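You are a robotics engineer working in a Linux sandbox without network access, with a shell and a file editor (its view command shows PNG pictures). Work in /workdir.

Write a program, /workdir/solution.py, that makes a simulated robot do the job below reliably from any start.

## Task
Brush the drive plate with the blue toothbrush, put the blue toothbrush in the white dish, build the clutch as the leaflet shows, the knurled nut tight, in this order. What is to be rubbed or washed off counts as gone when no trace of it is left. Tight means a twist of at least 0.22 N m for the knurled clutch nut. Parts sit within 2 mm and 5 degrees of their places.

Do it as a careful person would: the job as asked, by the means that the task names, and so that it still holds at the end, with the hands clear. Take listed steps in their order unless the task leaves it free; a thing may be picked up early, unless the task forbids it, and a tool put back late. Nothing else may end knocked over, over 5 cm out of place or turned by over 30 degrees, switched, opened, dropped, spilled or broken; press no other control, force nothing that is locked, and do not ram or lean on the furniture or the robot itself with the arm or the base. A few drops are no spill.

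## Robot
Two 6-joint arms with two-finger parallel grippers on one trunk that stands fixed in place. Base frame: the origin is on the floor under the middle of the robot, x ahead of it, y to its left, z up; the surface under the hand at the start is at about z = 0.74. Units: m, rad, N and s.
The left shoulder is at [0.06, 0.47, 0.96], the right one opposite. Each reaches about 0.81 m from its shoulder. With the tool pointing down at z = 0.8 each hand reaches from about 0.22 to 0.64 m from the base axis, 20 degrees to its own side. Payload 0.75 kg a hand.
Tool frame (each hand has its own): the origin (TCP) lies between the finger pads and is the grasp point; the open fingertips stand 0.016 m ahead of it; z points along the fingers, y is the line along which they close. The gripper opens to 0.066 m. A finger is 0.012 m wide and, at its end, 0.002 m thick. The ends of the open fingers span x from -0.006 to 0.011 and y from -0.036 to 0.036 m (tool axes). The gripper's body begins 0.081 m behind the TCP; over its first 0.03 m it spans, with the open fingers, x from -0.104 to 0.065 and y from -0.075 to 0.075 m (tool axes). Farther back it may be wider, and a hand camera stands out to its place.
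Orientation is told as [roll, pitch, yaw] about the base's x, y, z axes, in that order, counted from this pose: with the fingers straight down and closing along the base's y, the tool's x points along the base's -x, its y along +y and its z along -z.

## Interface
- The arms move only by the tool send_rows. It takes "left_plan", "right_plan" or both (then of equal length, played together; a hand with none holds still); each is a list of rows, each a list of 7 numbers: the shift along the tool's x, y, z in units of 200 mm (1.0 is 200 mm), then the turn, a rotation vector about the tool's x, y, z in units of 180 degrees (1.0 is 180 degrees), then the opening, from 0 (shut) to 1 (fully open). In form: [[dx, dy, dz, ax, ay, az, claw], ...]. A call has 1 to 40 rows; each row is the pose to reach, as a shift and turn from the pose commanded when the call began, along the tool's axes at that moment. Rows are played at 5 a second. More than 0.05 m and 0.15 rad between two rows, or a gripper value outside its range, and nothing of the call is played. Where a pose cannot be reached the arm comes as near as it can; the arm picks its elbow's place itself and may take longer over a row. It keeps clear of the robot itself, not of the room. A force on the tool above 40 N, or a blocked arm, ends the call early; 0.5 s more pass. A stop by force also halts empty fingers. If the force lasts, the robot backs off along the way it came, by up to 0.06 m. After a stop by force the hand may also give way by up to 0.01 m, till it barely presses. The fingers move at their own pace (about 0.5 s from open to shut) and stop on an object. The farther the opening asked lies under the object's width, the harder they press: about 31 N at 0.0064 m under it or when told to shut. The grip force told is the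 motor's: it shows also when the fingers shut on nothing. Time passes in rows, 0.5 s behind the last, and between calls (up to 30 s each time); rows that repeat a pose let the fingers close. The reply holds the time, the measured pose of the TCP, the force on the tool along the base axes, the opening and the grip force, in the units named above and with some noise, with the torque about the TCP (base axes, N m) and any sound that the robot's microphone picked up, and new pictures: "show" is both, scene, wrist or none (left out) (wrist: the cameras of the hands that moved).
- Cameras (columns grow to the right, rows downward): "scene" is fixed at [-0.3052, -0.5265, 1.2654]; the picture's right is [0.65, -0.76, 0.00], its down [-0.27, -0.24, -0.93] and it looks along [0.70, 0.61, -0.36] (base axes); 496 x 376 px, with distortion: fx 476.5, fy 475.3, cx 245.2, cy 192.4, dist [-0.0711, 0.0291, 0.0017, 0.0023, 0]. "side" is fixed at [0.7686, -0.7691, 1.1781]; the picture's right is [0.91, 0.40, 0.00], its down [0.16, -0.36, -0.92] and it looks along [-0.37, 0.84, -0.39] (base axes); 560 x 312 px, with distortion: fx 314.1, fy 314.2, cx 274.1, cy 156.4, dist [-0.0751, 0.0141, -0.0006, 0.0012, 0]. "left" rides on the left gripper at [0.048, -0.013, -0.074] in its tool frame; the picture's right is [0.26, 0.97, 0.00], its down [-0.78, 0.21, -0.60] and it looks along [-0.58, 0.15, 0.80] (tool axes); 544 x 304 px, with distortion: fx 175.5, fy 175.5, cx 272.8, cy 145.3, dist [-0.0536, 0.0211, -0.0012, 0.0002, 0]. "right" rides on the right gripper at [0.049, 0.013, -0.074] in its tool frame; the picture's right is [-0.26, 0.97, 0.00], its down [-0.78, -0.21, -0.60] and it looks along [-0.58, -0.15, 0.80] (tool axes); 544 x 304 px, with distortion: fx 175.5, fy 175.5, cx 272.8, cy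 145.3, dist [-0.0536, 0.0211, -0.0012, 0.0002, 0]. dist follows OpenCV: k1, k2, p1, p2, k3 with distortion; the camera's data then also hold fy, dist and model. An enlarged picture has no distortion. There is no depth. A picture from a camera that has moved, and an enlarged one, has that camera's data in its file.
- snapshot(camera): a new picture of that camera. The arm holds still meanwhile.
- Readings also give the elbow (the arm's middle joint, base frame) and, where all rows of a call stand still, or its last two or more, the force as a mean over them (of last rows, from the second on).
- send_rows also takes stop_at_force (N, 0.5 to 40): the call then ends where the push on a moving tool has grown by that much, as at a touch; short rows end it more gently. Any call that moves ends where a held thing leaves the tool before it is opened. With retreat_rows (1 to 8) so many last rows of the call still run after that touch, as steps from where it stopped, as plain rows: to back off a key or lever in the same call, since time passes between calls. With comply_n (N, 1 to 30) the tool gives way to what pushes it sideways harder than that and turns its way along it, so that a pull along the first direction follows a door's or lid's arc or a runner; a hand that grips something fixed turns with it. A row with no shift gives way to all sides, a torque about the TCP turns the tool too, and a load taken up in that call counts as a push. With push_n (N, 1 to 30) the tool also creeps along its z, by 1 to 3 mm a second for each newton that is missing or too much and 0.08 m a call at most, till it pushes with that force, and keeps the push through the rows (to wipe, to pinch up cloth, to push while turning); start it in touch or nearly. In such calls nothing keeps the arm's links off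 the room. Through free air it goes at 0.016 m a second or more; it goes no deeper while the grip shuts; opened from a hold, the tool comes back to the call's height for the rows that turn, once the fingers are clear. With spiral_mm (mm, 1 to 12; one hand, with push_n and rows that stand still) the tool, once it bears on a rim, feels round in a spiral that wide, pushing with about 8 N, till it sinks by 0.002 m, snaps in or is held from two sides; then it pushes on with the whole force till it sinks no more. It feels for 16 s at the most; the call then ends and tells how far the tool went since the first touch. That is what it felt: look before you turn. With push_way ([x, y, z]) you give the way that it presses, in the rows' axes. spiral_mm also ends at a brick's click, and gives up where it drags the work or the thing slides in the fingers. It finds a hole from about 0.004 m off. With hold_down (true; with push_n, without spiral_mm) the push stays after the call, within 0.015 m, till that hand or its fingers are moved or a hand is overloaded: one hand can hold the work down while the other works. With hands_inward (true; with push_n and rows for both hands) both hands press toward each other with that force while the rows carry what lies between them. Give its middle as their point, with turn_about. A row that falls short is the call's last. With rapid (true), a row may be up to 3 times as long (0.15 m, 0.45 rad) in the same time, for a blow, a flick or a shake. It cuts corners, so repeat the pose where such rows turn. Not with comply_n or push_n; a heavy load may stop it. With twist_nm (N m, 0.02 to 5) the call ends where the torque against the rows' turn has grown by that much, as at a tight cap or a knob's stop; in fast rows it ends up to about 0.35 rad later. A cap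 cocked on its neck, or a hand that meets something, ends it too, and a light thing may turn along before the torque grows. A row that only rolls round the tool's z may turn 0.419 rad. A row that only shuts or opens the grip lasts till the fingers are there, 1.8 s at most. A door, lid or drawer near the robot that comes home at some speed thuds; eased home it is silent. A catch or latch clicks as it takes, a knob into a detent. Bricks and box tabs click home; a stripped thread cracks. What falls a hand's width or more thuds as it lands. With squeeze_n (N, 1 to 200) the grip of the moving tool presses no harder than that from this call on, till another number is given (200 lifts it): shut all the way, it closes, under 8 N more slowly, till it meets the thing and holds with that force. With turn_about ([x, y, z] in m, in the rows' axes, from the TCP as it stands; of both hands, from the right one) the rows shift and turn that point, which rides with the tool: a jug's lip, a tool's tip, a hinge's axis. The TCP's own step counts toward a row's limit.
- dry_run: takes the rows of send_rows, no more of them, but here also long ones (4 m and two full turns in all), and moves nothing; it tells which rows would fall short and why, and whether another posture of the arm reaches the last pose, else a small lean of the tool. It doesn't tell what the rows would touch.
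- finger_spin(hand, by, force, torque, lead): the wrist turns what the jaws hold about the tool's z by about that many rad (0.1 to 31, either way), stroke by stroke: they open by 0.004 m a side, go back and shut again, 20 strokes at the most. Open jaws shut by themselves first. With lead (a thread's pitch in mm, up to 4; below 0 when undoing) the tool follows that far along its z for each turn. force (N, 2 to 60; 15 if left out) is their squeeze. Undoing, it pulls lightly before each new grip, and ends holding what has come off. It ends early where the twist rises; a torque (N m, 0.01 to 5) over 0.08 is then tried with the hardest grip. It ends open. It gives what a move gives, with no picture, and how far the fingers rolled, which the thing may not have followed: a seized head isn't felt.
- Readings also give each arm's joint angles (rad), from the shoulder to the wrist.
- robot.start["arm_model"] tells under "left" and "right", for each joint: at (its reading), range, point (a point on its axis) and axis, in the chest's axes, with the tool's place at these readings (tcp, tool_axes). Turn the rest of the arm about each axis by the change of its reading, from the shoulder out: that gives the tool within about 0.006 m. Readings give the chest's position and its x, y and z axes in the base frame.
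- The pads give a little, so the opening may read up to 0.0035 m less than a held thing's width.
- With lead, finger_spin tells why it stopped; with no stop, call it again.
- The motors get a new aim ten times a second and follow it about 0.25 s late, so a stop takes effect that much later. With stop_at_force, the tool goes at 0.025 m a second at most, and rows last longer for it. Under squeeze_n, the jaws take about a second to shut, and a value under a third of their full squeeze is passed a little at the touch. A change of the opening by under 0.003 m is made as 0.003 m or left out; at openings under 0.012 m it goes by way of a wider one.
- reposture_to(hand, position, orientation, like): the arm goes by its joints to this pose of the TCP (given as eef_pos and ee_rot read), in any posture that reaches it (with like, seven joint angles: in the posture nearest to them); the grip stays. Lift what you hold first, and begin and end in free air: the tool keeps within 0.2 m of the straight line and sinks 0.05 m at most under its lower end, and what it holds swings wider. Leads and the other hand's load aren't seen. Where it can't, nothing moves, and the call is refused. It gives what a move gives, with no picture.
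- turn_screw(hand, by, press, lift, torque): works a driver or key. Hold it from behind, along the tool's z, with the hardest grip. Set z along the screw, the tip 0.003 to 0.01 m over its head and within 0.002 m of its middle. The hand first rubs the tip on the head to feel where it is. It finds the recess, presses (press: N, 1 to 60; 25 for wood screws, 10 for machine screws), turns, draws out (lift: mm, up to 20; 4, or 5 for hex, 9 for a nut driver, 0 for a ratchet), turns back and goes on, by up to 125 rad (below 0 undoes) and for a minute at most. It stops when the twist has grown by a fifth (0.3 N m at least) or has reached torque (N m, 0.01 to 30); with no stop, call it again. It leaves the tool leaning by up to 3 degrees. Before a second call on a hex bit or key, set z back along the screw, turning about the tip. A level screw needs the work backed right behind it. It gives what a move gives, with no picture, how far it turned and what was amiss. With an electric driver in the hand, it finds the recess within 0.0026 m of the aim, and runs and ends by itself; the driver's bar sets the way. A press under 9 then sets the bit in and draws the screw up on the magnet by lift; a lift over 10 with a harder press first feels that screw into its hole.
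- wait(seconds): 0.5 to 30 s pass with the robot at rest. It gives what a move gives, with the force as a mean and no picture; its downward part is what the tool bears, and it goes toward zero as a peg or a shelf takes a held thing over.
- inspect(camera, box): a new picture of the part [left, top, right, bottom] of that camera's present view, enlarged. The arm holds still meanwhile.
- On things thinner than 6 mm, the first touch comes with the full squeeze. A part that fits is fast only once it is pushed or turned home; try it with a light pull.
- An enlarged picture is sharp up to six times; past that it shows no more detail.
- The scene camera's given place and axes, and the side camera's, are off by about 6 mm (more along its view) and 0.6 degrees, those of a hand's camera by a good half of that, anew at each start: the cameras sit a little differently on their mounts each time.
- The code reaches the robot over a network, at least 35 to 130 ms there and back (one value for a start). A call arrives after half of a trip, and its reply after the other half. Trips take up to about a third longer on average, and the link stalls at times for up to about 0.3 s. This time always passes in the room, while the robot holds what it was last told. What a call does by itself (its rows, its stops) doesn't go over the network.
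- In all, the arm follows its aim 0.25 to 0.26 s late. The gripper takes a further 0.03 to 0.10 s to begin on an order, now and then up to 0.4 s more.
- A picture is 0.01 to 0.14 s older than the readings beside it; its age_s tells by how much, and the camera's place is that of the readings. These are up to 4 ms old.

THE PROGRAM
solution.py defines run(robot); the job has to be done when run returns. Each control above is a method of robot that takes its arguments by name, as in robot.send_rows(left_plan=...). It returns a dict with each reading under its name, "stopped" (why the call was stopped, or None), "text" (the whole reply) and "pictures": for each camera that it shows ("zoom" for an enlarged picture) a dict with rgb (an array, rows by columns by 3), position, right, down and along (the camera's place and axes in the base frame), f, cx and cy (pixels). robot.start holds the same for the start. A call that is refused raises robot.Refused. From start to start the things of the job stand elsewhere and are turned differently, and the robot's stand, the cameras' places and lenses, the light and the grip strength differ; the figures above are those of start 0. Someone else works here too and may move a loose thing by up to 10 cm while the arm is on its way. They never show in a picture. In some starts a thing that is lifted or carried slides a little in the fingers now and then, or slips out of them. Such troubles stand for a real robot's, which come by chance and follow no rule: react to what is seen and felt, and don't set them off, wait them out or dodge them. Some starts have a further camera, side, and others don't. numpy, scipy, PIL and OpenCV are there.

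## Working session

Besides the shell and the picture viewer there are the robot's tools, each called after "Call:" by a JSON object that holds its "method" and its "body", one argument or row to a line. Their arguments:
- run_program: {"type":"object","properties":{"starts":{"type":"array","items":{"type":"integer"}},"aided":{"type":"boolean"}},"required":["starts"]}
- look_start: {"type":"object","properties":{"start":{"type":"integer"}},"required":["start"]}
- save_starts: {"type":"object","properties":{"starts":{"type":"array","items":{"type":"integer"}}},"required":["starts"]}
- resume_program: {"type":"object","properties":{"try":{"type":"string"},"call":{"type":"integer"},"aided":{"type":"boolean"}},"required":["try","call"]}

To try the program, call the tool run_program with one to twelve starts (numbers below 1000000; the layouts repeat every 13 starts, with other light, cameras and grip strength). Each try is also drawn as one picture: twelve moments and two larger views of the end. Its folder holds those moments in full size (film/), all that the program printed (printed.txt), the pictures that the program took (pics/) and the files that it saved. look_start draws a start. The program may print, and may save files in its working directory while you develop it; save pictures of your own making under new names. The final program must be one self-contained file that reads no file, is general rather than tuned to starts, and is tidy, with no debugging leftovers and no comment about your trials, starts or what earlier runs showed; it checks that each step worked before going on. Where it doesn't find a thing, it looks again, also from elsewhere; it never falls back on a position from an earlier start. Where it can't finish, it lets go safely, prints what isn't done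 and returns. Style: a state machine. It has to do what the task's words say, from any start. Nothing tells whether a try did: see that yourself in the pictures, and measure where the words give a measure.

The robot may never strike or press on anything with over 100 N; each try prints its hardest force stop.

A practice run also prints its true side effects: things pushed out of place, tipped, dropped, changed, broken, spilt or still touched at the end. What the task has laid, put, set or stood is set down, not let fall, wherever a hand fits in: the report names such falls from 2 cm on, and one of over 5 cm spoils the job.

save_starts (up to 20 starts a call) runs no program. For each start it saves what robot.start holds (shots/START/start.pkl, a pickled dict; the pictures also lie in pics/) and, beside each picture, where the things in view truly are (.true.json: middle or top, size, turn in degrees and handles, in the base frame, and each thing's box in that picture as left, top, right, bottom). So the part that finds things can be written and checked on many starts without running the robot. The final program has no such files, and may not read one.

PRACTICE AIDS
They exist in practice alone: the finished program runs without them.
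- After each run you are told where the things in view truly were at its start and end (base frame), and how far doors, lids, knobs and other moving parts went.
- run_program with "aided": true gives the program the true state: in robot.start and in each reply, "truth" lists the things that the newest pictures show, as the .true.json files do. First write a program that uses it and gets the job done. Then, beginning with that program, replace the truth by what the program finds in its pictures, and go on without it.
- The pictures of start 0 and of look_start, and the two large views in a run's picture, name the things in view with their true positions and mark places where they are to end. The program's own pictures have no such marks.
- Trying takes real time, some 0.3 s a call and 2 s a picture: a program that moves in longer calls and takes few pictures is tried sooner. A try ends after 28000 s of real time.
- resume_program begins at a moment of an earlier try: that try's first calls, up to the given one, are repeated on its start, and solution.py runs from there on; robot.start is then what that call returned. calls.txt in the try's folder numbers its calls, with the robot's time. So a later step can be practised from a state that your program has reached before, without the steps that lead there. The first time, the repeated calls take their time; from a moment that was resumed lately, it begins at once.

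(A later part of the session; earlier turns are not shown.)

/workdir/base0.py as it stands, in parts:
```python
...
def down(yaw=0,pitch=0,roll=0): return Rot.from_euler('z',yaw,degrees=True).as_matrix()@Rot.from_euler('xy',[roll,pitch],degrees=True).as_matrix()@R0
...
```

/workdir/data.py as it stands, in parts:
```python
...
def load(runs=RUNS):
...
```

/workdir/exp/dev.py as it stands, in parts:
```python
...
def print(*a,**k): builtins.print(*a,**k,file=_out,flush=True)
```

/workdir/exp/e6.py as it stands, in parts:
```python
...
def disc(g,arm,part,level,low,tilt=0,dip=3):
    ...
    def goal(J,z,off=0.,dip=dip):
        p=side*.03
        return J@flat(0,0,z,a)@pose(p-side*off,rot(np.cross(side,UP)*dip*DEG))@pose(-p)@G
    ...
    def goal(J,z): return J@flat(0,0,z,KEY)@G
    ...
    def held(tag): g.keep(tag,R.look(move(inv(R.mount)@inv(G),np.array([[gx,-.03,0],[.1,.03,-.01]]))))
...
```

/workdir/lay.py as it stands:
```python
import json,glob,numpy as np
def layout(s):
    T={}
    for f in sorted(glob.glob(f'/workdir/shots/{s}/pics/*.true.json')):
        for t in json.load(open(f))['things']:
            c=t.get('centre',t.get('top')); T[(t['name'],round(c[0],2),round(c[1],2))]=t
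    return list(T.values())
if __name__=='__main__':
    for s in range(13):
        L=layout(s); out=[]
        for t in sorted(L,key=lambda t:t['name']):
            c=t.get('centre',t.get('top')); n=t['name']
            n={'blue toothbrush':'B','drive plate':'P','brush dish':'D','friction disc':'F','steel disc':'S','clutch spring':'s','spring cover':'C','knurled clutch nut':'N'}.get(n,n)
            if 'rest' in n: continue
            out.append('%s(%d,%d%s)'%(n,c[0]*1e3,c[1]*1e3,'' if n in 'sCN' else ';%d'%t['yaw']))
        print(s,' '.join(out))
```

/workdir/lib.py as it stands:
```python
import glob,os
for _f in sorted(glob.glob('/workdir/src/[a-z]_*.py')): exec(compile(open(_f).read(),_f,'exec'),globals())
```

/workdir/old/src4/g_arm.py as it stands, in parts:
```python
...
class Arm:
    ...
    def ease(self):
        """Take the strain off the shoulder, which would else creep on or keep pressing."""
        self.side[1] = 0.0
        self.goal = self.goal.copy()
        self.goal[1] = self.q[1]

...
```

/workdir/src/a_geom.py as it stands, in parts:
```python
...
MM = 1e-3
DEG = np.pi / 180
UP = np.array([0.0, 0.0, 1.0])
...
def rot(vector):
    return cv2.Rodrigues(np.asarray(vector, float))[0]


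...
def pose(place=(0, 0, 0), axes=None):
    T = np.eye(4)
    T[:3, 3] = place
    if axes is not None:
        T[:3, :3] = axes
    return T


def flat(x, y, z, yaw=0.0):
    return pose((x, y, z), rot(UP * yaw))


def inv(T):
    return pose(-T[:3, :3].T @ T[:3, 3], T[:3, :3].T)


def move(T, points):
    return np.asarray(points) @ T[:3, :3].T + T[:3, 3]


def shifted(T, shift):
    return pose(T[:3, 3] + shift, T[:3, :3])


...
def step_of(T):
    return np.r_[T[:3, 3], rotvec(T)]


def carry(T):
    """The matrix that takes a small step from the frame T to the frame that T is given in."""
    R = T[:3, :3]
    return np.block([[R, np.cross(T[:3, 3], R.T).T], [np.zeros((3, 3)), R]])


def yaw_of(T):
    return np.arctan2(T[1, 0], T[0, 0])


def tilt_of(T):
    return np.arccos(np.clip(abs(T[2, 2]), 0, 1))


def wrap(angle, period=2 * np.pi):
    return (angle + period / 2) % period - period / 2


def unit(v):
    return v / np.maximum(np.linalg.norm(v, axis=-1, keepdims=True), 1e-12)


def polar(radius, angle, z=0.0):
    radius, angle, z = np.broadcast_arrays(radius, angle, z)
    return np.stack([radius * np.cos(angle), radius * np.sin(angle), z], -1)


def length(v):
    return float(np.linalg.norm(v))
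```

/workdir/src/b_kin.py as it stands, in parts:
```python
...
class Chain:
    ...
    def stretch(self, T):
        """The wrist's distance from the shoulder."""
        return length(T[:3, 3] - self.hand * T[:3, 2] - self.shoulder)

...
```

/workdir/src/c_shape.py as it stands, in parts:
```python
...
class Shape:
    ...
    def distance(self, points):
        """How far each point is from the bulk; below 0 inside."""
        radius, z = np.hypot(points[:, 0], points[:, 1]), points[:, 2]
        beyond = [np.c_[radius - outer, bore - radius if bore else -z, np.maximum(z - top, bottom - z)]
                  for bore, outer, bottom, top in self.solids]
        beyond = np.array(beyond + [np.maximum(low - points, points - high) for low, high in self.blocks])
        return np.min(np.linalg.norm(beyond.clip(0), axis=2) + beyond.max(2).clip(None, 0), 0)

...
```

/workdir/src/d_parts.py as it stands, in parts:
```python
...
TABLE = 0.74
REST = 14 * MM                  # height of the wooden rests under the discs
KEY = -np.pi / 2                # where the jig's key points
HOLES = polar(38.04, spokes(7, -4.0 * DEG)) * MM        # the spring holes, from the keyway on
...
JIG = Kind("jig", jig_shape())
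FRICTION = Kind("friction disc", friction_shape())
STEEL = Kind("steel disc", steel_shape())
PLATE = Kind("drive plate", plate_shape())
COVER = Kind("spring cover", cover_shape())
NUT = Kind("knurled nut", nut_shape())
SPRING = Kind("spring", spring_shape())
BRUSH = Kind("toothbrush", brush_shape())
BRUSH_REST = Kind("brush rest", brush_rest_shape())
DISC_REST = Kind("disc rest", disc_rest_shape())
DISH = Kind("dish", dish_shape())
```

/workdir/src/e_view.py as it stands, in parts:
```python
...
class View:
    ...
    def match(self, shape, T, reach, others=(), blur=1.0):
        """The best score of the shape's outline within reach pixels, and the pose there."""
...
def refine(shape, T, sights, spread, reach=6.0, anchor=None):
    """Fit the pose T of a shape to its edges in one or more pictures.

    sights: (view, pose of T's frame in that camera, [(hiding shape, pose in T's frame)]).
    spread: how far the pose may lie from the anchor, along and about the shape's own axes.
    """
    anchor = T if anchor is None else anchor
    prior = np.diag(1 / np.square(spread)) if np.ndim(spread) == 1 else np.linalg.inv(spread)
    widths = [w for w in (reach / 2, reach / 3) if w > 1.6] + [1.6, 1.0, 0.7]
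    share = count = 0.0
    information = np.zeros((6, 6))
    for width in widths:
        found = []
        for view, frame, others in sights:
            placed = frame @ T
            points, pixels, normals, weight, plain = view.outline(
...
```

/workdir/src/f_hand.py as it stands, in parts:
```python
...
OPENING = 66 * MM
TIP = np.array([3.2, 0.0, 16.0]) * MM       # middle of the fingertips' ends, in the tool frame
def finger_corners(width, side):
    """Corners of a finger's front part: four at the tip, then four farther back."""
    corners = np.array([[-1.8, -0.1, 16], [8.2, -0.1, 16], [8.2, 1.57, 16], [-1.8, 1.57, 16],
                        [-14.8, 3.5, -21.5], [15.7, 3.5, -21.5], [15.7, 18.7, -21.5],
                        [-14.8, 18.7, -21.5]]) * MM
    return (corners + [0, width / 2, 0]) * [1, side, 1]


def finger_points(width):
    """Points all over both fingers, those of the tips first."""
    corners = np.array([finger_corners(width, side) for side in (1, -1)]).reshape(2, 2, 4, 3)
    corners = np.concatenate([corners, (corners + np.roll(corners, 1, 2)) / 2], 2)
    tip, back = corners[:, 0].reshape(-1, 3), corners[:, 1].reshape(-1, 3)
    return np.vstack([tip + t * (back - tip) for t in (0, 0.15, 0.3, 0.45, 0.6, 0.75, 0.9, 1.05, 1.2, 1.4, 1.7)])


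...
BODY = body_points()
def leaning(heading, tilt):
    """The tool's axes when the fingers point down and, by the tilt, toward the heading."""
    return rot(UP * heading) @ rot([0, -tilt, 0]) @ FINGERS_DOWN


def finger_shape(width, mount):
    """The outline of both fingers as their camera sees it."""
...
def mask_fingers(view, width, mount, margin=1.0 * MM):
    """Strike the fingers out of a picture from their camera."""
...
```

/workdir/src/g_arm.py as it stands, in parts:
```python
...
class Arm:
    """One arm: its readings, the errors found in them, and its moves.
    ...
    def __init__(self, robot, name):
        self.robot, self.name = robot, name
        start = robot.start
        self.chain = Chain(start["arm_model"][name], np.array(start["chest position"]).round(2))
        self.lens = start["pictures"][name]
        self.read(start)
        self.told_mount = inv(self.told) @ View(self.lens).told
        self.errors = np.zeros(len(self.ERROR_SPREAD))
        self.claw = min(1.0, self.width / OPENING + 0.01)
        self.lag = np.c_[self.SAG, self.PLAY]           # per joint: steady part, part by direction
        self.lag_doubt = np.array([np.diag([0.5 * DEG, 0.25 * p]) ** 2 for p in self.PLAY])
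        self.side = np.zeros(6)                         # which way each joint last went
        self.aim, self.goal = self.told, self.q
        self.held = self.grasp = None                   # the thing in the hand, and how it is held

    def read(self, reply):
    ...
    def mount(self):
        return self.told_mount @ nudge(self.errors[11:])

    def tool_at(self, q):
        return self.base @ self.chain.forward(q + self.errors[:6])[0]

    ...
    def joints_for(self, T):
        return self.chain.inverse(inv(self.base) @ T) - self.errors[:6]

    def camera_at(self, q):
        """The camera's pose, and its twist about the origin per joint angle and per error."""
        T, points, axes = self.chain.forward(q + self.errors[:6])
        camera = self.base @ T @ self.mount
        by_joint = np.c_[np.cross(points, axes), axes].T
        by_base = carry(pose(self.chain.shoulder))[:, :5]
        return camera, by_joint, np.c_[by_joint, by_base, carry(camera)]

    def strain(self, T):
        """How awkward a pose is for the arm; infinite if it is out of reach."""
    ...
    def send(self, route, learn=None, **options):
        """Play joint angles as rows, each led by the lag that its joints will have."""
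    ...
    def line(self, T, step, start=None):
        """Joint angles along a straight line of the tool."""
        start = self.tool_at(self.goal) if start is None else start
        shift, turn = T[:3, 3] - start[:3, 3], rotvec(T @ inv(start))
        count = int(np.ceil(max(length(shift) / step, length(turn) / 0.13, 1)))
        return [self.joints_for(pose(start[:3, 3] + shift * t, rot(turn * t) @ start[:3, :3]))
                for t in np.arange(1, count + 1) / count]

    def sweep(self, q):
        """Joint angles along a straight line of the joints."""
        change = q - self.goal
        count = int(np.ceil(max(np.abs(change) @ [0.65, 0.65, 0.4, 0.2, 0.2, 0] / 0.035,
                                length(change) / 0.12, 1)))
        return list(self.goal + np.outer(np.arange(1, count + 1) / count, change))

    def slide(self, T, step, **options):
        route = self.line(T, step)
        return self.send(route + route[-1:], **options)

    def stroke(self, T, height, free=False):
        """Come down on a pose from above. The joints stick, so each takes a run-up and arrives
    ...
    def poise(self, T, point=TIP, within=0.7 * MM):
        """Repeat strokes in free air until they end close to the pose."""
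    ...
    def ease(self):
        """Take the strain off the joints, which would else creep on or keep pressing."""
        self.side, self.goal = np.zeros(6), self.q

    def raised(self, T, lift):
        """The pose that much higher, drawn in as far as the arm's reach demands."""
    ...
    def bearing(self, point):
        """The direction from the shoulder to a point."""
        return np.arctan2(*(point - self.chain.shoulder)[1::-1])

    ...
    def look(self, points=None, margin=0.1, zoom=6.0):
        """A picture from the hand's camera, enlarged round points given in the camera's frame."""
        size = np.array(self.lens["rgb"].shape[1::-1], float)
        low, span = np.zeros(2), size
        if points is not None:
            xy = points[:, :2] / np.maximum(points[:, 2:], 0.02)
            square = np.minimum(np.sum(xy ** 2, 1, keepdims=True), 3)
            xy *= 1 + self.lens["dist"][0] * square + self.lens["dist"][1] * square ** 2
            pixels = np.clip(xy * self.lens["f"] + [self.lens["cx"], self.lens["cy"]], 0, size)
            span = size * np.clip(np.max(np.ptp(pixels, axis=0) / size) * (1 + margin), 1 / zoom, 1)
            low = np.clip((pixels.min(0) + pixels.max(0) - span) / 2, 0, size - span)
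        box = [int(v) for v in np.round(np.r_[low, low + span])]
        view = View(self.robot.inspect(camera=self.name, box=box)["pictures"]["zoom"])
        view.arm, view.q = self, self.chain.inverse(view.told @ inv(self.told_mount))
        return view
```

```bash
cd /workdir; python3 - <<'E'
s=open('src/g_arm.py').read()
s=s.replace('''        """Take the strain off the joints, which would else creep on or keep pressing."""
        self.side, self.goal = np.zeros(6), self.q
''','''        """Take the strain off the shoulder, which would else creep on or keep pressing."""
        self.side[1] = 0.0
        self.goal = np.r_[self.goal[0], self.q[1], self.goal[2:]]
''')
open('src/g_arm.py','w').write(s)
E
cat > src/i_world.py <<'E'


# ----------------------------------------------------------------------------- what lies where

class Thing:
    """Something on the table, where it was last seen."""

    def __init__(self, kind, T):
        self.kind, self.T = kind, T
        self.spot = None            # its place in the calibration, for as long as it stays put
        self.rest = None            # what it lies on, if not on the table
        self.fitted = False

    @property
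    def middle(self):
        return move(self.T, UP * self.kind.height / 2)

    @property
    def points(self):
        return move(self.T, self.kind.points)

    @property
    def lying(self):
        return tilt_of(self.T) > 45 * DEG


class World:
    """The things that are known, and the room that they leave."""

    CARRY = 45 * MM             # nothing travels lower than this over the table

    def __init__(self):
        self.things = []

    def all(self, kind):
        return [thing for thing in self.things if thing.kind is kind]

    def one(self, kind):
        return self.all(kind)[0]

    def clearance(self, points, ignore=()):
        """How far the nearest of the points is from the table or from any thing."""
        least = points[:, 2].min() - TABLE
        for thing in self.things:
            offset = points - thing.middle
            near = points[np.sum(offset ** 2, 1) < (thing.kind.radius + thing.kind.height + 0.03) ** 2]
            if len(near) and thing not in ignore:
                least = min(least, thing.kind.shape.distance(move(inv(thing.T), near)).min())
        return least

    def lift(self, points, ignore=()):
        """How much higher the points have to be to pass over everything."""
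        lift = max(0.0, TABLE + self.CARRY - points[:, 2].min())
        while lift < 0.2 and self.clearance(points + UP * lift, ignore) < 16 * MM:
            lift += 8 * MM
        return lift

    def crowding(self, T, width, ignore=()):
        """How tight a pose is for the hand; infinite if it does not fit."""
        body = move(T, BODY)
        fingers = self.clearance(move(T, finger_points(width)) + UP * 4 * MM, ignore)
        room = self.clearance(body) if fingers > 0 else 0.0
        if room < 6 * MM:
            return np.inf
        back = max(thing.points[:, 0].max() for thing in self.things if thing.kind is not SPRING)
        return (2 * max(0, 1 - fingers / (4 * MM)) ** 2 + 2 * max(0, 1 - room / (20 * MM)) ** 2
                + max(0, (body[:, 0].max() - back) / 0.06) ** 2)

    def on_table(self, points):
        """Whether the points lie within the ground that the things stand on."""
        ground = np.vstack([thing.points[:, :2] for thing in self.things]).astype(np.float32)
        ground = cv2.convexHull(ground)
        return all(cv2.pointPolygonTest(ground, (float(x), float(y)), False) >= 0 for x, y, _ in points)
E
cat > src/j_plan.py <<'E'


# ----------------------------------------------------------------------------- grips

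class Grip:
    """A way to hold a part: the tool's pose in the part's frame, and the openings for it."""

    def __init__(self, T, width, gap, cost=0.0, flush=False):
        self.T, self.width, self.opening = T, width, min(width + 2 * gap, OPENING)
        self.cost = cost
        self.flush = flush          # the fingertips stand on what the part lies on


def pinch(middle, heading, tilt, low):
    """The tool's pose that has the pads' middle line at a point, and their ends at height low."""
    pad = finger_corners(0.0, 1)[[0, 1, 5, 4]] @ leaning(0, tilt).T
    pad[:, 2] += (lift := low - pad[:, 2].min())
    across = [a[0] + (b[0] - a[0]) * (middle[2] - a[2]) / (b[2] - a[2])
              for a, b in zip(pad, np.roll(pad, -1, 0)) if (a[2] - middle[2]) * (b[2] - middle[2]) < 0]
    return flat(middle[0], middle[1], 0, heading) @ pose((-np.mean(across), 0, lift), leaning(0, tilt))


TILTS = np.array([0, 10, 18, 25, 30, 35, 40, 45]) * DEG
HEADINGS = spokes(24)

# For the round parts: width, room beside each finger, and the choices of the fingertips'
# height, the height of the hold and their cost.
ROUND_GRIPS = {PLATE: (28.4, 9, [(18, 28, 0)]), COVER: (40, 9, [(5, 9, 0)]), NUT: (35, 9, [(3.5, 9, 0)]),
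               SPRING: (10.4, 8, [(11, 17, 0), (15, 19, 1)])}
# For the discs: the inner and outer radius of the wall, at the tabs or teeth and between them.
WALL_GRIPS = {FRICTION: [(30.8, 54.45), (30.8, 49.45)], STEEL: [(26.65, 50), (30.35, 50)]}


def grips_for(thing):
    """All the ways to take a thing as it lies."""
    kind = thing.kind
    if kind is BRUSH:
        return [Grip(pinch(BRUSH_HOLD, 0, tilt, 11 * MM), 12 * MM, 10 * MM) for tilt in TILTS]
    if kind in WALL_GRIPS:
        return wall_grips(thing)
    if thing.lying:
        axis = np.arctan2(thing.T[1, 2], thing.T[0, 2])
        ground = inv(thing.T) @ flat(*thing.middle[:2], thing.middle[2] - kind.radius, axis)
        return [Grip(ground @ pinch((0, 0, kind.radius), heading, tilt, 1.5 * MM), 10.4 * MM, 8 * MM)
                for heading in spokes(2) for tilt in np.array([-30, 30, 35, 40, 45]) * DEG]
    width, gap, holds = ROUND_GRIPS[kind]
    return [Grip(pinch((0, 0, hold * MM), heading, tilt, low * MM), width * MM, gap * MM, cost + 2 * tilt ** 2)
            for low, hold, cost in holds for tilt in TILTS for heading in HEADINGS]


def wall_grips(disc):
    """A disc is too wide for the hand, so it is taken by its wall: one finger goes into its bore."""
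    kind, grips = disc.kind, []
    for index, angle in enumerate(spokes(2 * round(2 * np.pi / kind.shape.period))):
        inner, outer = np.array(WALL_GRIPS[kind][index % 2]) * MM
        middle = polar((inner + outer) / 2, angle, kind.height / 2)
        for heading in (angle + np.pi / 2, angle - np.pi / 2):
            for tilt in TILTS:
                grip = Grip(pinch(middle, heading, tilt, -1.2 * MM), outer - inner, 6 * MM, 2 * tilt ** 2)
                tips = move(disc.T @ grip.T, np.r_[finger_points(grip.opening), finger_points(grip.width)])
                if not disc.rest or disc.rest.kind.shape.distance(move(inv(disc.rest.T), tips)).min() < 3 * MM:
                    grip.T, grip.flush, grip.cost = shifted(grip.T, UP * 1.2 * MM), True, grip.cost + 2
                grips.append(grip)
    return grips


BRUSH_HOLD = np.array([62, 0, 17.5]) * MM
BRUSH_TOE = np.array([84, 0, 4.5]) * MM


class Planner:
    """Chooses grips that suit both the taking and the placing."""

    def __init__(self, world):
        self.world = world

    def cost(self, arm, T, width, rise, ignore=()):
        """The cost of a pose of the tool that is come down on from a height."""
        cost = arm.strain(T)
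        if cost < np.inf:
            cost += 0.3 * arm.strain(shifted(T, UP * rise))
        if cost < np.inf:
            cost += self.world.crowding(T, width, ignore)
        return cost

    def best(self, arm, thing, places, rise=30 * MM, grips=None):
        """The best grip on a thing, the best of the places for it, and their cost."""
        known, best = {}, (None, None, np.inf)
        for grip in grips or grips_for(thing):
            taking = grip.cost + self.cost(arm, thing.T @ grip.T, grip.opening, 30 * MM, [thing])
            if taking >= best[2]:
                continue
            for place in places:
                T = place @ grip.T
                key = tuple(np.round(T[:3] * 2000).ravel().astype(int))
                if key not in known:
                    known[key] = self.cost(arm, T, grip.width + 5 * MM, rise, [thing])
                if taking + known[key] < best[2]:
                    best = grip, place, taking + known[key]
        return best
E
cat > pl1.py <<'E'
from lib import *
from lay import layout
import pickle,time,sys
np.set_printoptions(precision=2,suppress=True,linewidth=170)
JIGS={0:(.52,.22),1:(.62,.07),2:(.47,.17),3:(.57,.12),4:(.47,.17),5:(.52,.22),6:(.47,.12),7:(.52,.12),8:(.52,.12),9:(.52,.12),10:(.47,.12),11:(.52,.17),12:(.52,.22)}
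KINDS={'friction disc':FRICTION,'steel disc':STEEL,'drive plate':PLATE,'spring cover':COVER,'knurled clutch nut':NUT,'clutch spring':SPRING,'blue toothbrush':BRUSH,'brush rest':BRUSH_REST,'brush dish':DISH}
class Rb: pass
def setup(lay):
    r=Rb(); r.start=pickle.load(open(f'shots/{lay}/start.pkl','rb')); L,R=Arm(r,'left'),Arm(r,'right'); w=World(); w.things.append(Thing(JIG,flat(*JIGS[lay],TABLE)))
    for t in layout(lay):
        k=KINDS.get(t['name'])
        if not k: continue
        c=t.get('centre',t.get('top')); th=Thing(k,flat(c[0],c[1],TABLE+(REST if k in WALL_GRIPS else 0),t['yaw']*DEG+(np.pi/2 if k is DISH else 0))); w.things.append(th)
        if k in WALL_GRIPS: th.rest=Thing(DISC_REST,flat(c[0],c[1],TABLE,t['yaw']*DEG)); w.things.append(th.rest)
    return L,R,w
def desc(arm,T): return 't%2.0f h%4.0f s%.3f'%(tilt_of(T)/DEG,wrap(np.arctan2(-T[0,1],T[1,1])-arm.bearing(T[:3,3]))/DEG,arm.chain.stretch(T))
if __name__=='__main__':
  for lay in map(int,sys.argv[1:]):
    L,R,w=setup(lay); P=Planner(w); J=w.one(JIG).T; print('layout',lay); t0=time.time()
    def go(th,places,rise):
        g,p,c=P.best(L,th,places,rise)
        print('  %-14s'%th.kind.name,'-' if g is None else '%s | %s cost %.1f w%.0f %s'%(desc(L,th.T@g.T),desc(L,p@g.T),c,g.width*1e3,'flush' if g.flush else ''),'%.1fs'%(time.time()-t0)); th.T=places[0] if p is None else p; return p
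    F=w.all(FRICTION)
    for th,z in((F[0],57),(w.one(STEEL),57),(F[1],57)):
        go(th,[J@flat(0,0,z*MM,KEY+a) for a in np.arange(0,6.28,th.kind.shape.period)],.052); th.T[2,3]=TABLE+.048
    Pl=J@flat(0,0,.056,KEY); go(w.one(PLATE),[Pl],.052); free=list(range(7))
    for th in sorted(w.all(SPRING),key=lambda t:-length(t.T[:3,3]-L.chain.shoulder)):
        p=go(th,[Pl@flat(*HOLES[i],a) for i in free for a in HEADINGS],.015)
        if p is not None: free.remove(min(free,key=lambda i:length(move(Pl,HOLES[i])-p[:3,3])))
    go(w.one(COVER),[J@flat(0,0,.078,a) for a in HEADINGS],.03); go(w.one(NUT),[J@flat(0,0,.091,a) for a in HEADINGS],.02)
E
python3 pl1.py 0 1 3 6
```

```text
layout 0
  friction disc  t18 h  10 s0.515 | t18 h  33 s0.495 cost 0.6 w24  0.2s
  steel disc     t40 h  29 s0.567 | t40 h  89 s0.499 cost 2.9 w23  0.3s
  friction disc  t 0 h  -7 s0.453 | t 0 h -12 s0.519 cost 0.3 w24  0.6s
  drive plate    t 0 h -77 s0.559 | t 0 h  73 s0.529 cost 0.4 w28  0.8s
  spring         t25 h  39 s0.572 | t25 h -31 s0.491 cost 1.3 w10  1.1s
  spring         t18 h -37 s0.576 | t18 h  11 s0.497 cost 2.6 w10  1.8s
  spring         t10 h  18 s0.558 | t10 h  -1 s0.457 cost 0.1 w10  2.3s
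  spring         t10 h -12 s0.523 | t10 h   2 s0.478 cost 0.3 w10  2.8s
  spring         t 0 h   0 s0.483 | t 0 h   2 s0.547 cost 0.0 w10  3.3s
  spring         t 0 h  -0 s0.286 | t 0 h  -4 s0.502 cost 0.6 w10  3.6s
  spring         t 0 h  -3 s0.258 | t 0 h   9 s0.532 cost 0.9 w10  3.9s
  spring cover   t 0 h  -1 s0.384 | t 0 h  -1 s0.532 cost 0.1 w40  4.1s
  knurled nut    t 0 h -15 s0.415 | t 0 h  -1 s0.534 cost 0.0 w35  4.3s
layout 1
  friction disc  t35 h  16 s0.577 | t35 h  33 s0.569 cost 1.7 w24  0.1s
  steel disc     - 0.1s
  friction disc  t30 h   3 s0.499 | t30 h  -6 s0.582 cost 2.3 w24  0.3s
  drive plate    - 0.3s
  spring         - 0.4s
  spring         t30 h   8 s0.563 | t30 h -11 s0.558 cost 0.8 w10  0.5s
  spring         t25 h -35 s0.531 | t25 h   7 s0.569 cost 0.7 w10  0.7s
  spring         t30 h  48 s0.526 | t30 h  -6 s0.576 cost 1.3 w10  1.0s
  spring         t35 h  83 s0.555 | t35 h   2 s0.568 cost 1.7 w10  1.4s
  spring         t45 h  80 s0.540 | t45 h  23 s0.578 cost 3.6 w10  1.8s
  spring         t45 h-137 s0.484 | t45 h  -9 s0.583 cost 4.6 w10  2.2s
  spring cover   t35 h  83 s0.536 | t35 h   6 s0.573 cost 1.8 w40  2.3s
  knurled nut    t35 h 111 s0.481 | t35 h   6 s0.574 cost 2.0 w35  2.5s
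layout 3
  friction disc  t18 h  22 s0.540 | t18 h  31 s0.545 cost 0.3 w24  0.2s
  steel disc     - 0.2s
  friction disc  t18 h   5 s0.562 | t18 h  -7 s0.552 cost 0.4 w24  0.4s
  drive plate    - 0.4s
  spring         t10 h  -6 s0.507 | t10 h   2 s0.557 cost 0.1 w10  0.8s
  spring         t10 h   2 s0.463 | t10 h   6 s0.552 cost 0.1 w10  1.2s
  spring         t10 h   4 s0.457 | t10 h  -7 s0.576 cost 0.5 w10  1.6s
  spring         t18 h -86 s0.381 | t18 h   1 s0.557 cost 0.9 w10  1.9s
  spring cover   t18 h  57 s0.471 | t18 h   4 s0.561 cost 0.6 w40  2.1s
  knurled nut    t18 h -94 s0.375 | t18 h   4 s0.563 cost 0.9 w35  2.2s
layout 6
  friction disc  t10 h   9 s0.452 | t10 h   0 s0.506 cost 0.2 w24  0.3s
  steel disc     t45 h -19 s0.566 | t45 h -79 s0.494 cost 5.5 w23 flush 0.4s
  friction disc  t10 h -13 s0.424 | t10 h   0 s0.506 cost 0.4 w24  0.6s
  drive plate    t 0 h  46 s0.553 | t 0 h -49 s0.545 cost 0.2 w28  0.8s
  spring         t25 h -18 s0.562 | t25 h -19 s0.499 cost 3.2 w10  1.6s
  spring         t 0 h -73 s0.562 | t 0 h  -1 s0.537 cost 2.0 w10  2.1s
  spring         t 0 h -87 s0.517 | t 0 h  -3 s0.511 cost 0.8 w10  2.6s
  spring         t 0 h  -7 s0.474 | t 0 h  -6 s0.512 cost 0.0 w10  3.1s
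  spring         t 0 h   3 s0.367 | t 0 h  21 s0.540 cost 0.2 w10  3.6s
  spring         t 0 h   1 s0.334 | t 0 h  -1 s0.569 cost 0.4 w10  3.9s
  spring         t 0 h   5 s0.302 | t 0 h -37 s0.570 cost 0.7 w10  4.2s
  spring cover   t 0 h  -5 s0.372 | t 0 h  -4 s0.548 cost 0.1 w40  4.4s
  knurled nut    t 0 h  -3 s0.303 | t 0 h  -4 s0.549 cost 0.6 w35  4.6s
```

```bash
cd /workdir; cat > src/h_map.py <<'E'


# ----------------------------------------------------------------------------- self-calibration

class Spot:
    """Where a part lies flat and at rest: x, y and yaw are found, z is known."""

    def __init__(self, T, z):
        self.place, self.z = np.array([T[0, 3], T[1, 3], yaw_of(T)]), z

    @property
    def T(self):
        return flat(self.place[0], self.place[1], self.z, self.place[2])


class Calibration:
    """Finds an arm's errors and the parts' places together, from all that its camera has seen."""

    JOINT_NOISE = np.array([0.03, 0.03, 0.04, 0.1, 0.1, 0.1]) * DEG

    def __init__(self, arm):
        self.arm, self.spots, self.sightings = arm, [], []
        self.count = len(arm.errors)
        self.weight, self.mean = np.diag(arm.ERROR_SPREAD ** -2), np.zeros(self.count)
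        self.solve()

    def columns(self, spot):
        return self.count + 3 * self.spots.index(spot) + np.arange(3)

    def add_mount(self, fit):
        """Take in a fit of the fingers, which gives the tool's pose in the camera."""
        back = carry(inv(fit.T))
        information = loosened(back.T @ fit.information @ back, scatter(0.1 * MM, 0.1 * DEG))
        weight = self.weight[11:, 11:]
        measured = step_of(inv(self.arm.told_mount) @ inv(fit.T))
        self.mean[11:] = np.linalg.solve(weight + information, weight @ self.mean[11:] + information @ measured)
        weight += information
        self.solve()

    def noise(self, by_joint, camera, T):
        """The scatter of a part's pose, in its own frame, that no calibration takes away."""
        by_joint = carry(inv(T)) @ by_joint * self.JOINT_NOISE
        depth = np.r_[(inv(T) @ camera)[:3, 3] * 0.003, 0, 0, 0]
        return by_joint @ by_joint.T + np.outer(depth, depth) + scatter(0.15 * MM, 0.1 * DEG)

    def doubt(self, view, T, spot=None):
        """The covariance, in its own frame, of a part's pose as foretold for a picture."""
        camera, by_joint, by_error = self.arm.camera_at(view.q)
        jacobian, columns = -carry(inv(T)) @ by_error, np.arange(self.count)
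        if spot in self.spots:
            jacobian, columns = np.c_[jacobian, self.by_place(T)], np.r_[columns, self.columns(spot)]
        return (jacobian @ self.covariance[np.ix_(columns, columns)] @ jacobian.T
                + self.noise(by_joint, camera, T))

    @staticmethod
    def by_place(T):
        jacobian = np.zeros((6, 3))
        jacobian[:3, :2], jacobian[5, 2] = T[:2, :3].T, 1.0
        return jacobian

    def add(self, view, spot, fit):
        if spot not in self.spots:
            self.spots.append(spot)
        camera, by_joint, _ = self.arm.camera_at(view.q)
        self.sightings.append((view.q, spot, fit.T, loosened(fit.information, self.noise(by_joint, camera, spot.T))))
        self.solve()

    def solve(self):
        arm, own = self.arm, np.arange(self.count)
        size = self.count + 3 * len(self.spots)
        for _ in range(5):
            normal, pull = np.eye(size) * 25.0, np.zeros(size)
            normal[np.ix_(own, own)] += self.weight
            pull[own] += self.weight @ (self.mean - arm.errors)
            for q, spot, seen, information in self.sightings:
                camera, _, by_error = arm.camera_at(q)
                T = spot.T
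                miss = step_of(inv(camera @ seen) @ T)
                jacobian = np.c_[-carry(inv(T)) @ by_error, self.by_place(T)]
                weighted = jacobian.T @ information / np.sqrt(1 + miss @ information @ miss / 16)
                columns = np.r_[own, self.columns(spot)]
                normal[np.ix_(columns, columns)] += weighted @ jacobian
                pull[columns] -= weighted @ miss
            self.covariance = np.linalg.inv(normal)
            step = self.covariance @ pull
            arm.errors += step[own]
            for spot in self.spots:
                spot.place += step[self.columns(spot)]
            if np.abs(step).max() < 3e-4:
                break


def scatter(shift, turn):
    """The covariance of a pose that is in doubt by this much along and about its axes."""
    return np.diag(np.r_[np.broadcast_to(shift, 3), np.broadcast_to(turn, 3)] ** 2)


def loosened(information, noise):
    """The information that is left when noise with this covariance is added."""
    return information @ np.linalg.inv(np.eye(6) + noise @ information)
E
cat >> src/e_view.py <<'E'


def locate(view, shape, T, spread, others=()):
    """Seek a shape round the pose T, as far as the covariance `spread` allows, and fit it."""
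    doubt = np.sqrt(np.diag(spread))
    reach = min(110, 3 + 3 * doubt[:2].max() * view.f / T[2, 3])
    span = min(3 * doubt[5], shape.period / 2)
    scales = (0.94, 0.97, 1, 1.03, 1.06) if doubt[2] > 3 * MM else (1,)

    def turns(step):
        return np.linspace(-span, span, 1 + 2 * int(np.ceil(span / step - 0.5))) if span > step / 2 else [0.0]

    def best(poses, reach):
        return max((view.match(shape, P, reach, others, 1.2) for P in poses), key=lambda found: found[0])

    score, found = best((pose(T[:3, 3] * scale, T[:3, :3]) @ flat(0, 0, 0, turn)
                         for scale in scales for turn in turns(max(span / 4, 4 * DEG))), reach)
    if span > 10 * DEG:
        middle = found @ flat(0, 0, 0, -yaw_of(inv(T) @ found))
        score, found = best((middle @ flat(0, 0, 0, turn) for turn in turns(2.5 * DEG)), 5)
    anchor = T @ flat(0, 0, 0, yaw_of(inv(T) @ found) if span > 10 * DEG else 0)
    fit = refine(shape, found, [(view, np.eye(4), others)], spread, 6, anchor)
    fit.score = score
    return fit
E
cat > src/k_hand.py <<'E'


# ----------------------------------------------------------------------------- a hand at work

class Mishap(Exception):
    """A step went wrong in a way that a fresh look may mend."""


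class Search:
    """Where an opening may be, given the places at which a part has met its rim."""

    GRID = np.stack(np.meshgrid(*[np.arange(-4, 4.01, 0.2)] * 2), -1) * MM

    def __init__(self, window):
        self.window = window
        self.belief = (1 + np.sum(self.GRID ** 2, -1) / MM ** 2) ** -2.0

    def missed(self, place):
        self.belief *= 1 - 0.85 * np.exp(-np.sum((self.GRID - place) ** 2, -1) / self.window ** 2)

    def best(self):
        chance = cv2.GaussianBlur(self.belief, (0, 0), 0.6 * self.window / (0.2 * MM))
        return np.r_[self.GRID[np.unravel_index(np.argmax(chance), chance.shape)], 0]


class Hand(Arm):
    """An arm at work: it looks at things, takes them and sets them down."""

    def __init__(self, robot, name, world):
        super().__init__(robot, name)
        self.world, self.calibration = world, Calibration(self)
        self.held = None            # the thing in the hand
        self.hold = None            # the grip that was chosen for it
        self.grasp = None           # the tool's pose in that thing's frame, as last seen

    # -- travelling

    def bulk(self):
        """Points on the hand and on what it holds, in the tool frame."""
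        points = np.r_[finger_points(max(self.width, self.claw * OPENING)), BODY]
        return np.r_[points, move(inv(self.grasp), self.held.kind.points)] if self.held else points

    def travel(self, T):
        """Go to a pose, as low as is safe but over everything on the way."""
        points = self.bulk()
        poses = [self.tool_at(q) for q in [self.goal] + self.sweep(self.joints_for(T))]
        lifts = np.pad([self.world.lift(move(P, points)) for P in poses], 1, "edge")
        way = [self.raised(P, lifts[k:k + 3].max()) for k, P in enumerate(poses)]
        route = self.line(way[0], 15 * MM) + [self.joints_for(way[0])] * (lifts[0] > 10 * MM)
        for start, end in zip(way, way[1:]):
            route += self.line(end, 40 * MM, start)
        route += [route[-1]] * (lifts[-1] > 10 * MM) + self.line(T, 12 * MM, way[-1])
        self.need(self.send(route + route[-1:], learn=length(route[-1] - self.goal)))

    def need(self, arrived):
        """Raise a mishap if a move was cut short or the held thing has gone."""
        if self.held and self.width < 0.5 * self.hold.width:
            lost = self.let_go()
            raise Mishap(f"the {lost.kind.name} slipped out of the hand")
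        if not arrived:
            raise Mishap(f"the {self.name} arm was stopped")

    def park(self):
        side = np.sign(self.chain.shoulder[1])
        self.travel(pose(self.chain.shoulder + [0.24, 0.04 * side, -0.02], leaning(0.15 * side, 0)))

    def view_pose(self, point, distance, turn=0.0, lean=0.0):
        """A pose from which the camera sees a point behind the fingers."""
        home, points = self.bearing(point), self.bulk()
        for farther in (0, 0.03, 0.06):
            for angle in sorted(np.arange(-0.3, 1.1, 0.05), key=lambda angle: abs(angle - lean)):
                R = rot(polar(angle, home - np.pi / 2)) @ leaning(home + turn, 0)
                ray = unit(R @ [-0.3, -5 * self.mount[1, 3], 1.0])
                T = pose(point - ray * (distance + farther) - R @ self.mount[:3, 3], R)
                if self.strain(T) < 4 and self.world.clearance(move(T, points)) > 20 * MM:
                    return T
        return None

    def view(self, point, distance, turn=0.0, lean=0.0):
        """Go where the camera sees a point; False if there is no such place."""
        T = self.view_pose(point, distance, turn, lean)
        if T is not None:
            self.travel(T)
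        return T is not None

    # -- looking

    def picture(self, points, margin=0.0):
        """A picture enlarged round points in the room, with the fingers struck out."""
        points = (points[:, None] + polar(margin, spokes(4))).reshape(-1, 3)
        view = self.look(move(inv(self.tool @ self.mount), points))
        mask_fingers(view, self.width, self.mount)
        return view

    def camera(self, view):
        return self.tool_at(view.q) @ self.mount

    def hiders(self, view, thing):
        """What may hide a thing, with its pose in the camera."""
        back = inv(self.camera(view))
        near = [(other.kind.shape, back @ other.T) for other in self.world.things
                if other is not thing and other.kind.shape.solids
                and length(other.middle - thing.middle) < other.kind.radius + thing.kind.radius + 0.02]
        if self.held and self.held is not thing:
            near.append((self.held.kind.shape, inv(self.grasp @ self.mount)))
        return near

    def learn_mount(self):
        """Find how the camera sits on the hand, from the fingers in its pictures."""
        for width in (0.6 * OPENING, OPENING):
            self.grip(width)
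            shape, T = finger_shape(self.width, self.mount), inv(self.mount)
            view = self.look(move(T, shape.rows[:, :3]), 0.25)
            _, found = view.match(shape, T, 0.08 * view.f, blur=1.5)
            fit = refine(shape, pose(found[:3, 3], T[:3, :3]), [(view, np.eye(4), [])],
                         scatter(4 * MM, 0.01), 10, T)
            if fit.share > 0.6:
                self.calibration.add_mount(fit)

    def sight(self, thing, doubt, turn, view=None):
        """Look at a thing that may be this far off its pose, and correct the pose.
        A large thing at a known height also improves the calibration. False if it is not there."""
        kind, calibration = thing.kind, self.calibration
        view = view or self.picture(thing.points, 3 * doubt + 3 * MM)
        landmark = kind in LANDMARKS and not thing.fitted and thing.level is not None
        spread = calibration.doubt(view, thing.T, thing.spot) + scatter([doubt, doubt, 0], [0, 0, turn])
        if thing.lying:
            spread = carry(pose(axes=thing.T[:3, :3].T)) @ scatter([doubt, doubt, MM], [0, DEG, turn])
            spread = spread @ carry(pose(axes=thing.T[:3, :3])) + calibration.doubt(view, thing.T)
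        others = self.hiders(view, thing)
        fit = locate(view, kind.shape, inv(self.camera(view)) @ thing.T,
                     spread + scatter(2.5 * MM, DEG) * landmark, others)
        self.note("sight", view, kind, fit, thing.T)
        if fit.share < 0.5 or fit.count < 20:
            return False
        if landmark:
            if thing.spot not in calibration.spots:
                thing.spot = Spot(self.camera(view) @ fit.T, thing.level)
            calibration.add(view, thing.spot, fit)
            fit = refine(kind.shape, fit.T, [(view, np.eye(4), others)],
                         calibration.doubt(view, thing.spot.T, thing.spot), 2,
                         inv(self.camera(view)) @ thing.spot.T)
        T = self.camera(view) @ fit.T
        thing.T = T if thing.lying else flat(*T[:3, 3], yaw_of(T))
        return True

    def note(self, *what):
        pass

    def calibrate(self, thing, distance):
        """Look at a thing from five sides, to find the errors in the arm's readings."""
        seen, doubt, turn = 0, 15 * MM, np.pi * (thing.kind is PLATE) + 4 * DEG
        for aside, lean, scale in ((0, 0, 1.1), (1.2, 0.3, 1), (-1.2, 0.15, 1), (0, 0.6, 1), (-0.3, 0.1, 0.9)):
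            if self.view(thing.middle, distance * scale, aside, lean) and self.sight(thing, doubt, turn):
                seen, doubt, turn = seen + 1, 2 * MM, DEG
        return seen >= 4

    def check_hold(self, loose):
        """See how the thing lies in the hand; `loose` widens the search for it."""
        kind, G = self.held.kind, self.grasp
        self.held.T = self.tool @ inv(G)
        view = self.picture(self.held.points, 5 * MM * loose)
        pads = flat(*move(G, TIP), np.arctan2(-G[0, 1], G[1, 1]))
        spread = scatter(np.array([1, 0.3, 0.5]) * MM * loose, np.array([0.4, 1, 2]) * DEG * loose)
        fit = locate(view, kind.shape, inv(G @ self.mount), carry(pads) @ spread @ carry(pads).T,
                     self.hiders(view, self.held))
        self.note("hold", view, kind, fit, self.held.T)
        if fit.share > 0.45 and fit.count > 12:
            self.grasp = inv(self.mount @ fit.T)
            return True
        return False

    # -- taking and setting down

    def take(self, thing, grip):
        """Come down on a thing, close on it and lift it."""
        self.claw = grip.opening / OPENING
        self.travel(shifted(thing.T @ grip.T, UP * (thing.kind.height + 14 * MM)))
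        if not self.sight(thing, 2 * MM, 1.5 * DEG):
            raise Mishap(f"the {thing.kind.name} is not where it was")
        T = thing.T @ grip.T
        self.need(self.poise(shifted(T, UP * 5 * MM), within=1.0 * MM))
        for attempt in range(5):
            self.need(self.stroke(shifted(T, -UP * 1.2 * MM * grip.flush), 9 * MM, not grip.flush))
            miss = self.miss(T)
            self.note("take", miss)
            if length(miss[:2]) < 1.5 * MM and (grip.flush or abs(miss[2]) < 0.8 * MM):
                break
        if not grip.flush:
            self.ease()
        self.grip(0, 6, squeeze_n=200)
        G = inv(thing.T) @ self.tool
        self.note("closed", self.miss(T))
        if not -4 * MM < self.width - grip.width < 2.5 * MM:
            self.release(grip.opening, 30 * MM)
            raise Mishap(f"the fingers missed the {thing.kind.name}")
        self.held, self.hold = thing, grip
        self.grasp = G @ pose((0, (inv(G) @ grip.T)[1, 3], 0))
        self.world.things.remove(thing)
        self.need(self.slide(self.raised(T, 35 * MM), 6 * MM))
        self.check_hold(2.5)

    def let_go(self):
        """Give the held thing back to the world, where the hand last had it."""
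        thing, self.held = self.held, None
        thing.T, thing.spot, thing.rest, thing.level = self.tool @ inv(self.grasp), None, None, None
        self.world.things.append(thing)
        return thing

    def release(self, opening, rise):
        """Open the fingers and draw the hand straight up."""
        if self.held:
            self.let_go()
        self.ease()
        self.grip(opening)
        self.slide(self.raised(self.tool, rise), 6 * MM)

    def held_miss(self, T):
        """By what the held thing is off from a pose."""
        return (self.tool @ inv(self.grasp))[:3, 3] - T[:3, 3]

    def enter(self, gate, depth, window, tries=10):
        """Peck the held part past a rim that it meets at the pose `gate`; False if it will not go."""
        search, bias = Search(window), np.zeros(3)
        for _ in range(tries):
            aim = search.best()
            self.need(self.stroke(shifted(gate, aim + bias - UP * depth) @ self.grasp, depth + 5 * MM))
            miss = self.held_miss(gate)
            self.note("peck", miss, aim, bias)
            if miss[2] < -0.5 * depth:
                return True
            search.missed(miss[:2])
            bias[:2] += 0.5 * (aim - miss)[:2]
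        return False

    def settle(self, T):
        """Lower the held part to a pose until it bears; the height by which it stays short."""
        self.need(self.slide(shifted(T, -UP * 1.5 * MM) @ self.grasp, 3 * MM))
        for beyond in (3.5 * MM, 5.5 * MM):
            if self.held_miss(T)[2] > 1.5 * MM:
                self.need(self.slide(shifted(T, -UP * beyond) @ self.grasp, 3 * MM))
        self.note("settle", self.held_miss(T))
        return self.held_miss(T)[2]


LANDMARKS = (JIG, PLATE, FRICTION, STEEL, COVER)
E
python3 - <<'E'
s=open('/workdir/src/i_world.py').read()
s=s.replace('''    def __init__(self, kind, T):
        self.kind, self.T = kind, T
''','''    def __init__(self, kind, T, level=TABLE):
        self.kind, self.T = kind, T
        self.level = level          # the height that it lies flat on, if that is known
''')
open('/workdir/src/i_world.py','w').write(s)
s=open('/workdir/src/g_arm.py').read()
s=s.replace("        self.held = self.grasp = None                   # the thing in the hand, and how it is held\n","")
s=s.replace("        view.arm, view.q = self, self.chain","        view.q = self.chain")
open('/workdir/src/g_arm.py','w').write(s)
s=open('/workdir/src/e_view.py').read()
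s=s.replace("prior = np.diag(1 / np.square(spread)) if np.ndim(spread) == 1 else np.linalg.inv(spread)","prior = np.diag(1 / np.square(spread)) if np.ndim(spread) == 1 else np.linalg.inv(spread)")
open('/workdir/src/e_view.py','w').write(s)
E
sed -i 's/th=Thing(k,flat(c\[0\],c\[1\],TABLE+(REST if k in WALL_GRIPS else 0),t\[.yaw.\]\*DEG+(np.pi\/2 if k is DISH else 0)))/&/' pl1.py; python3 -c "from lib import *"
```

```text
(no output)
```

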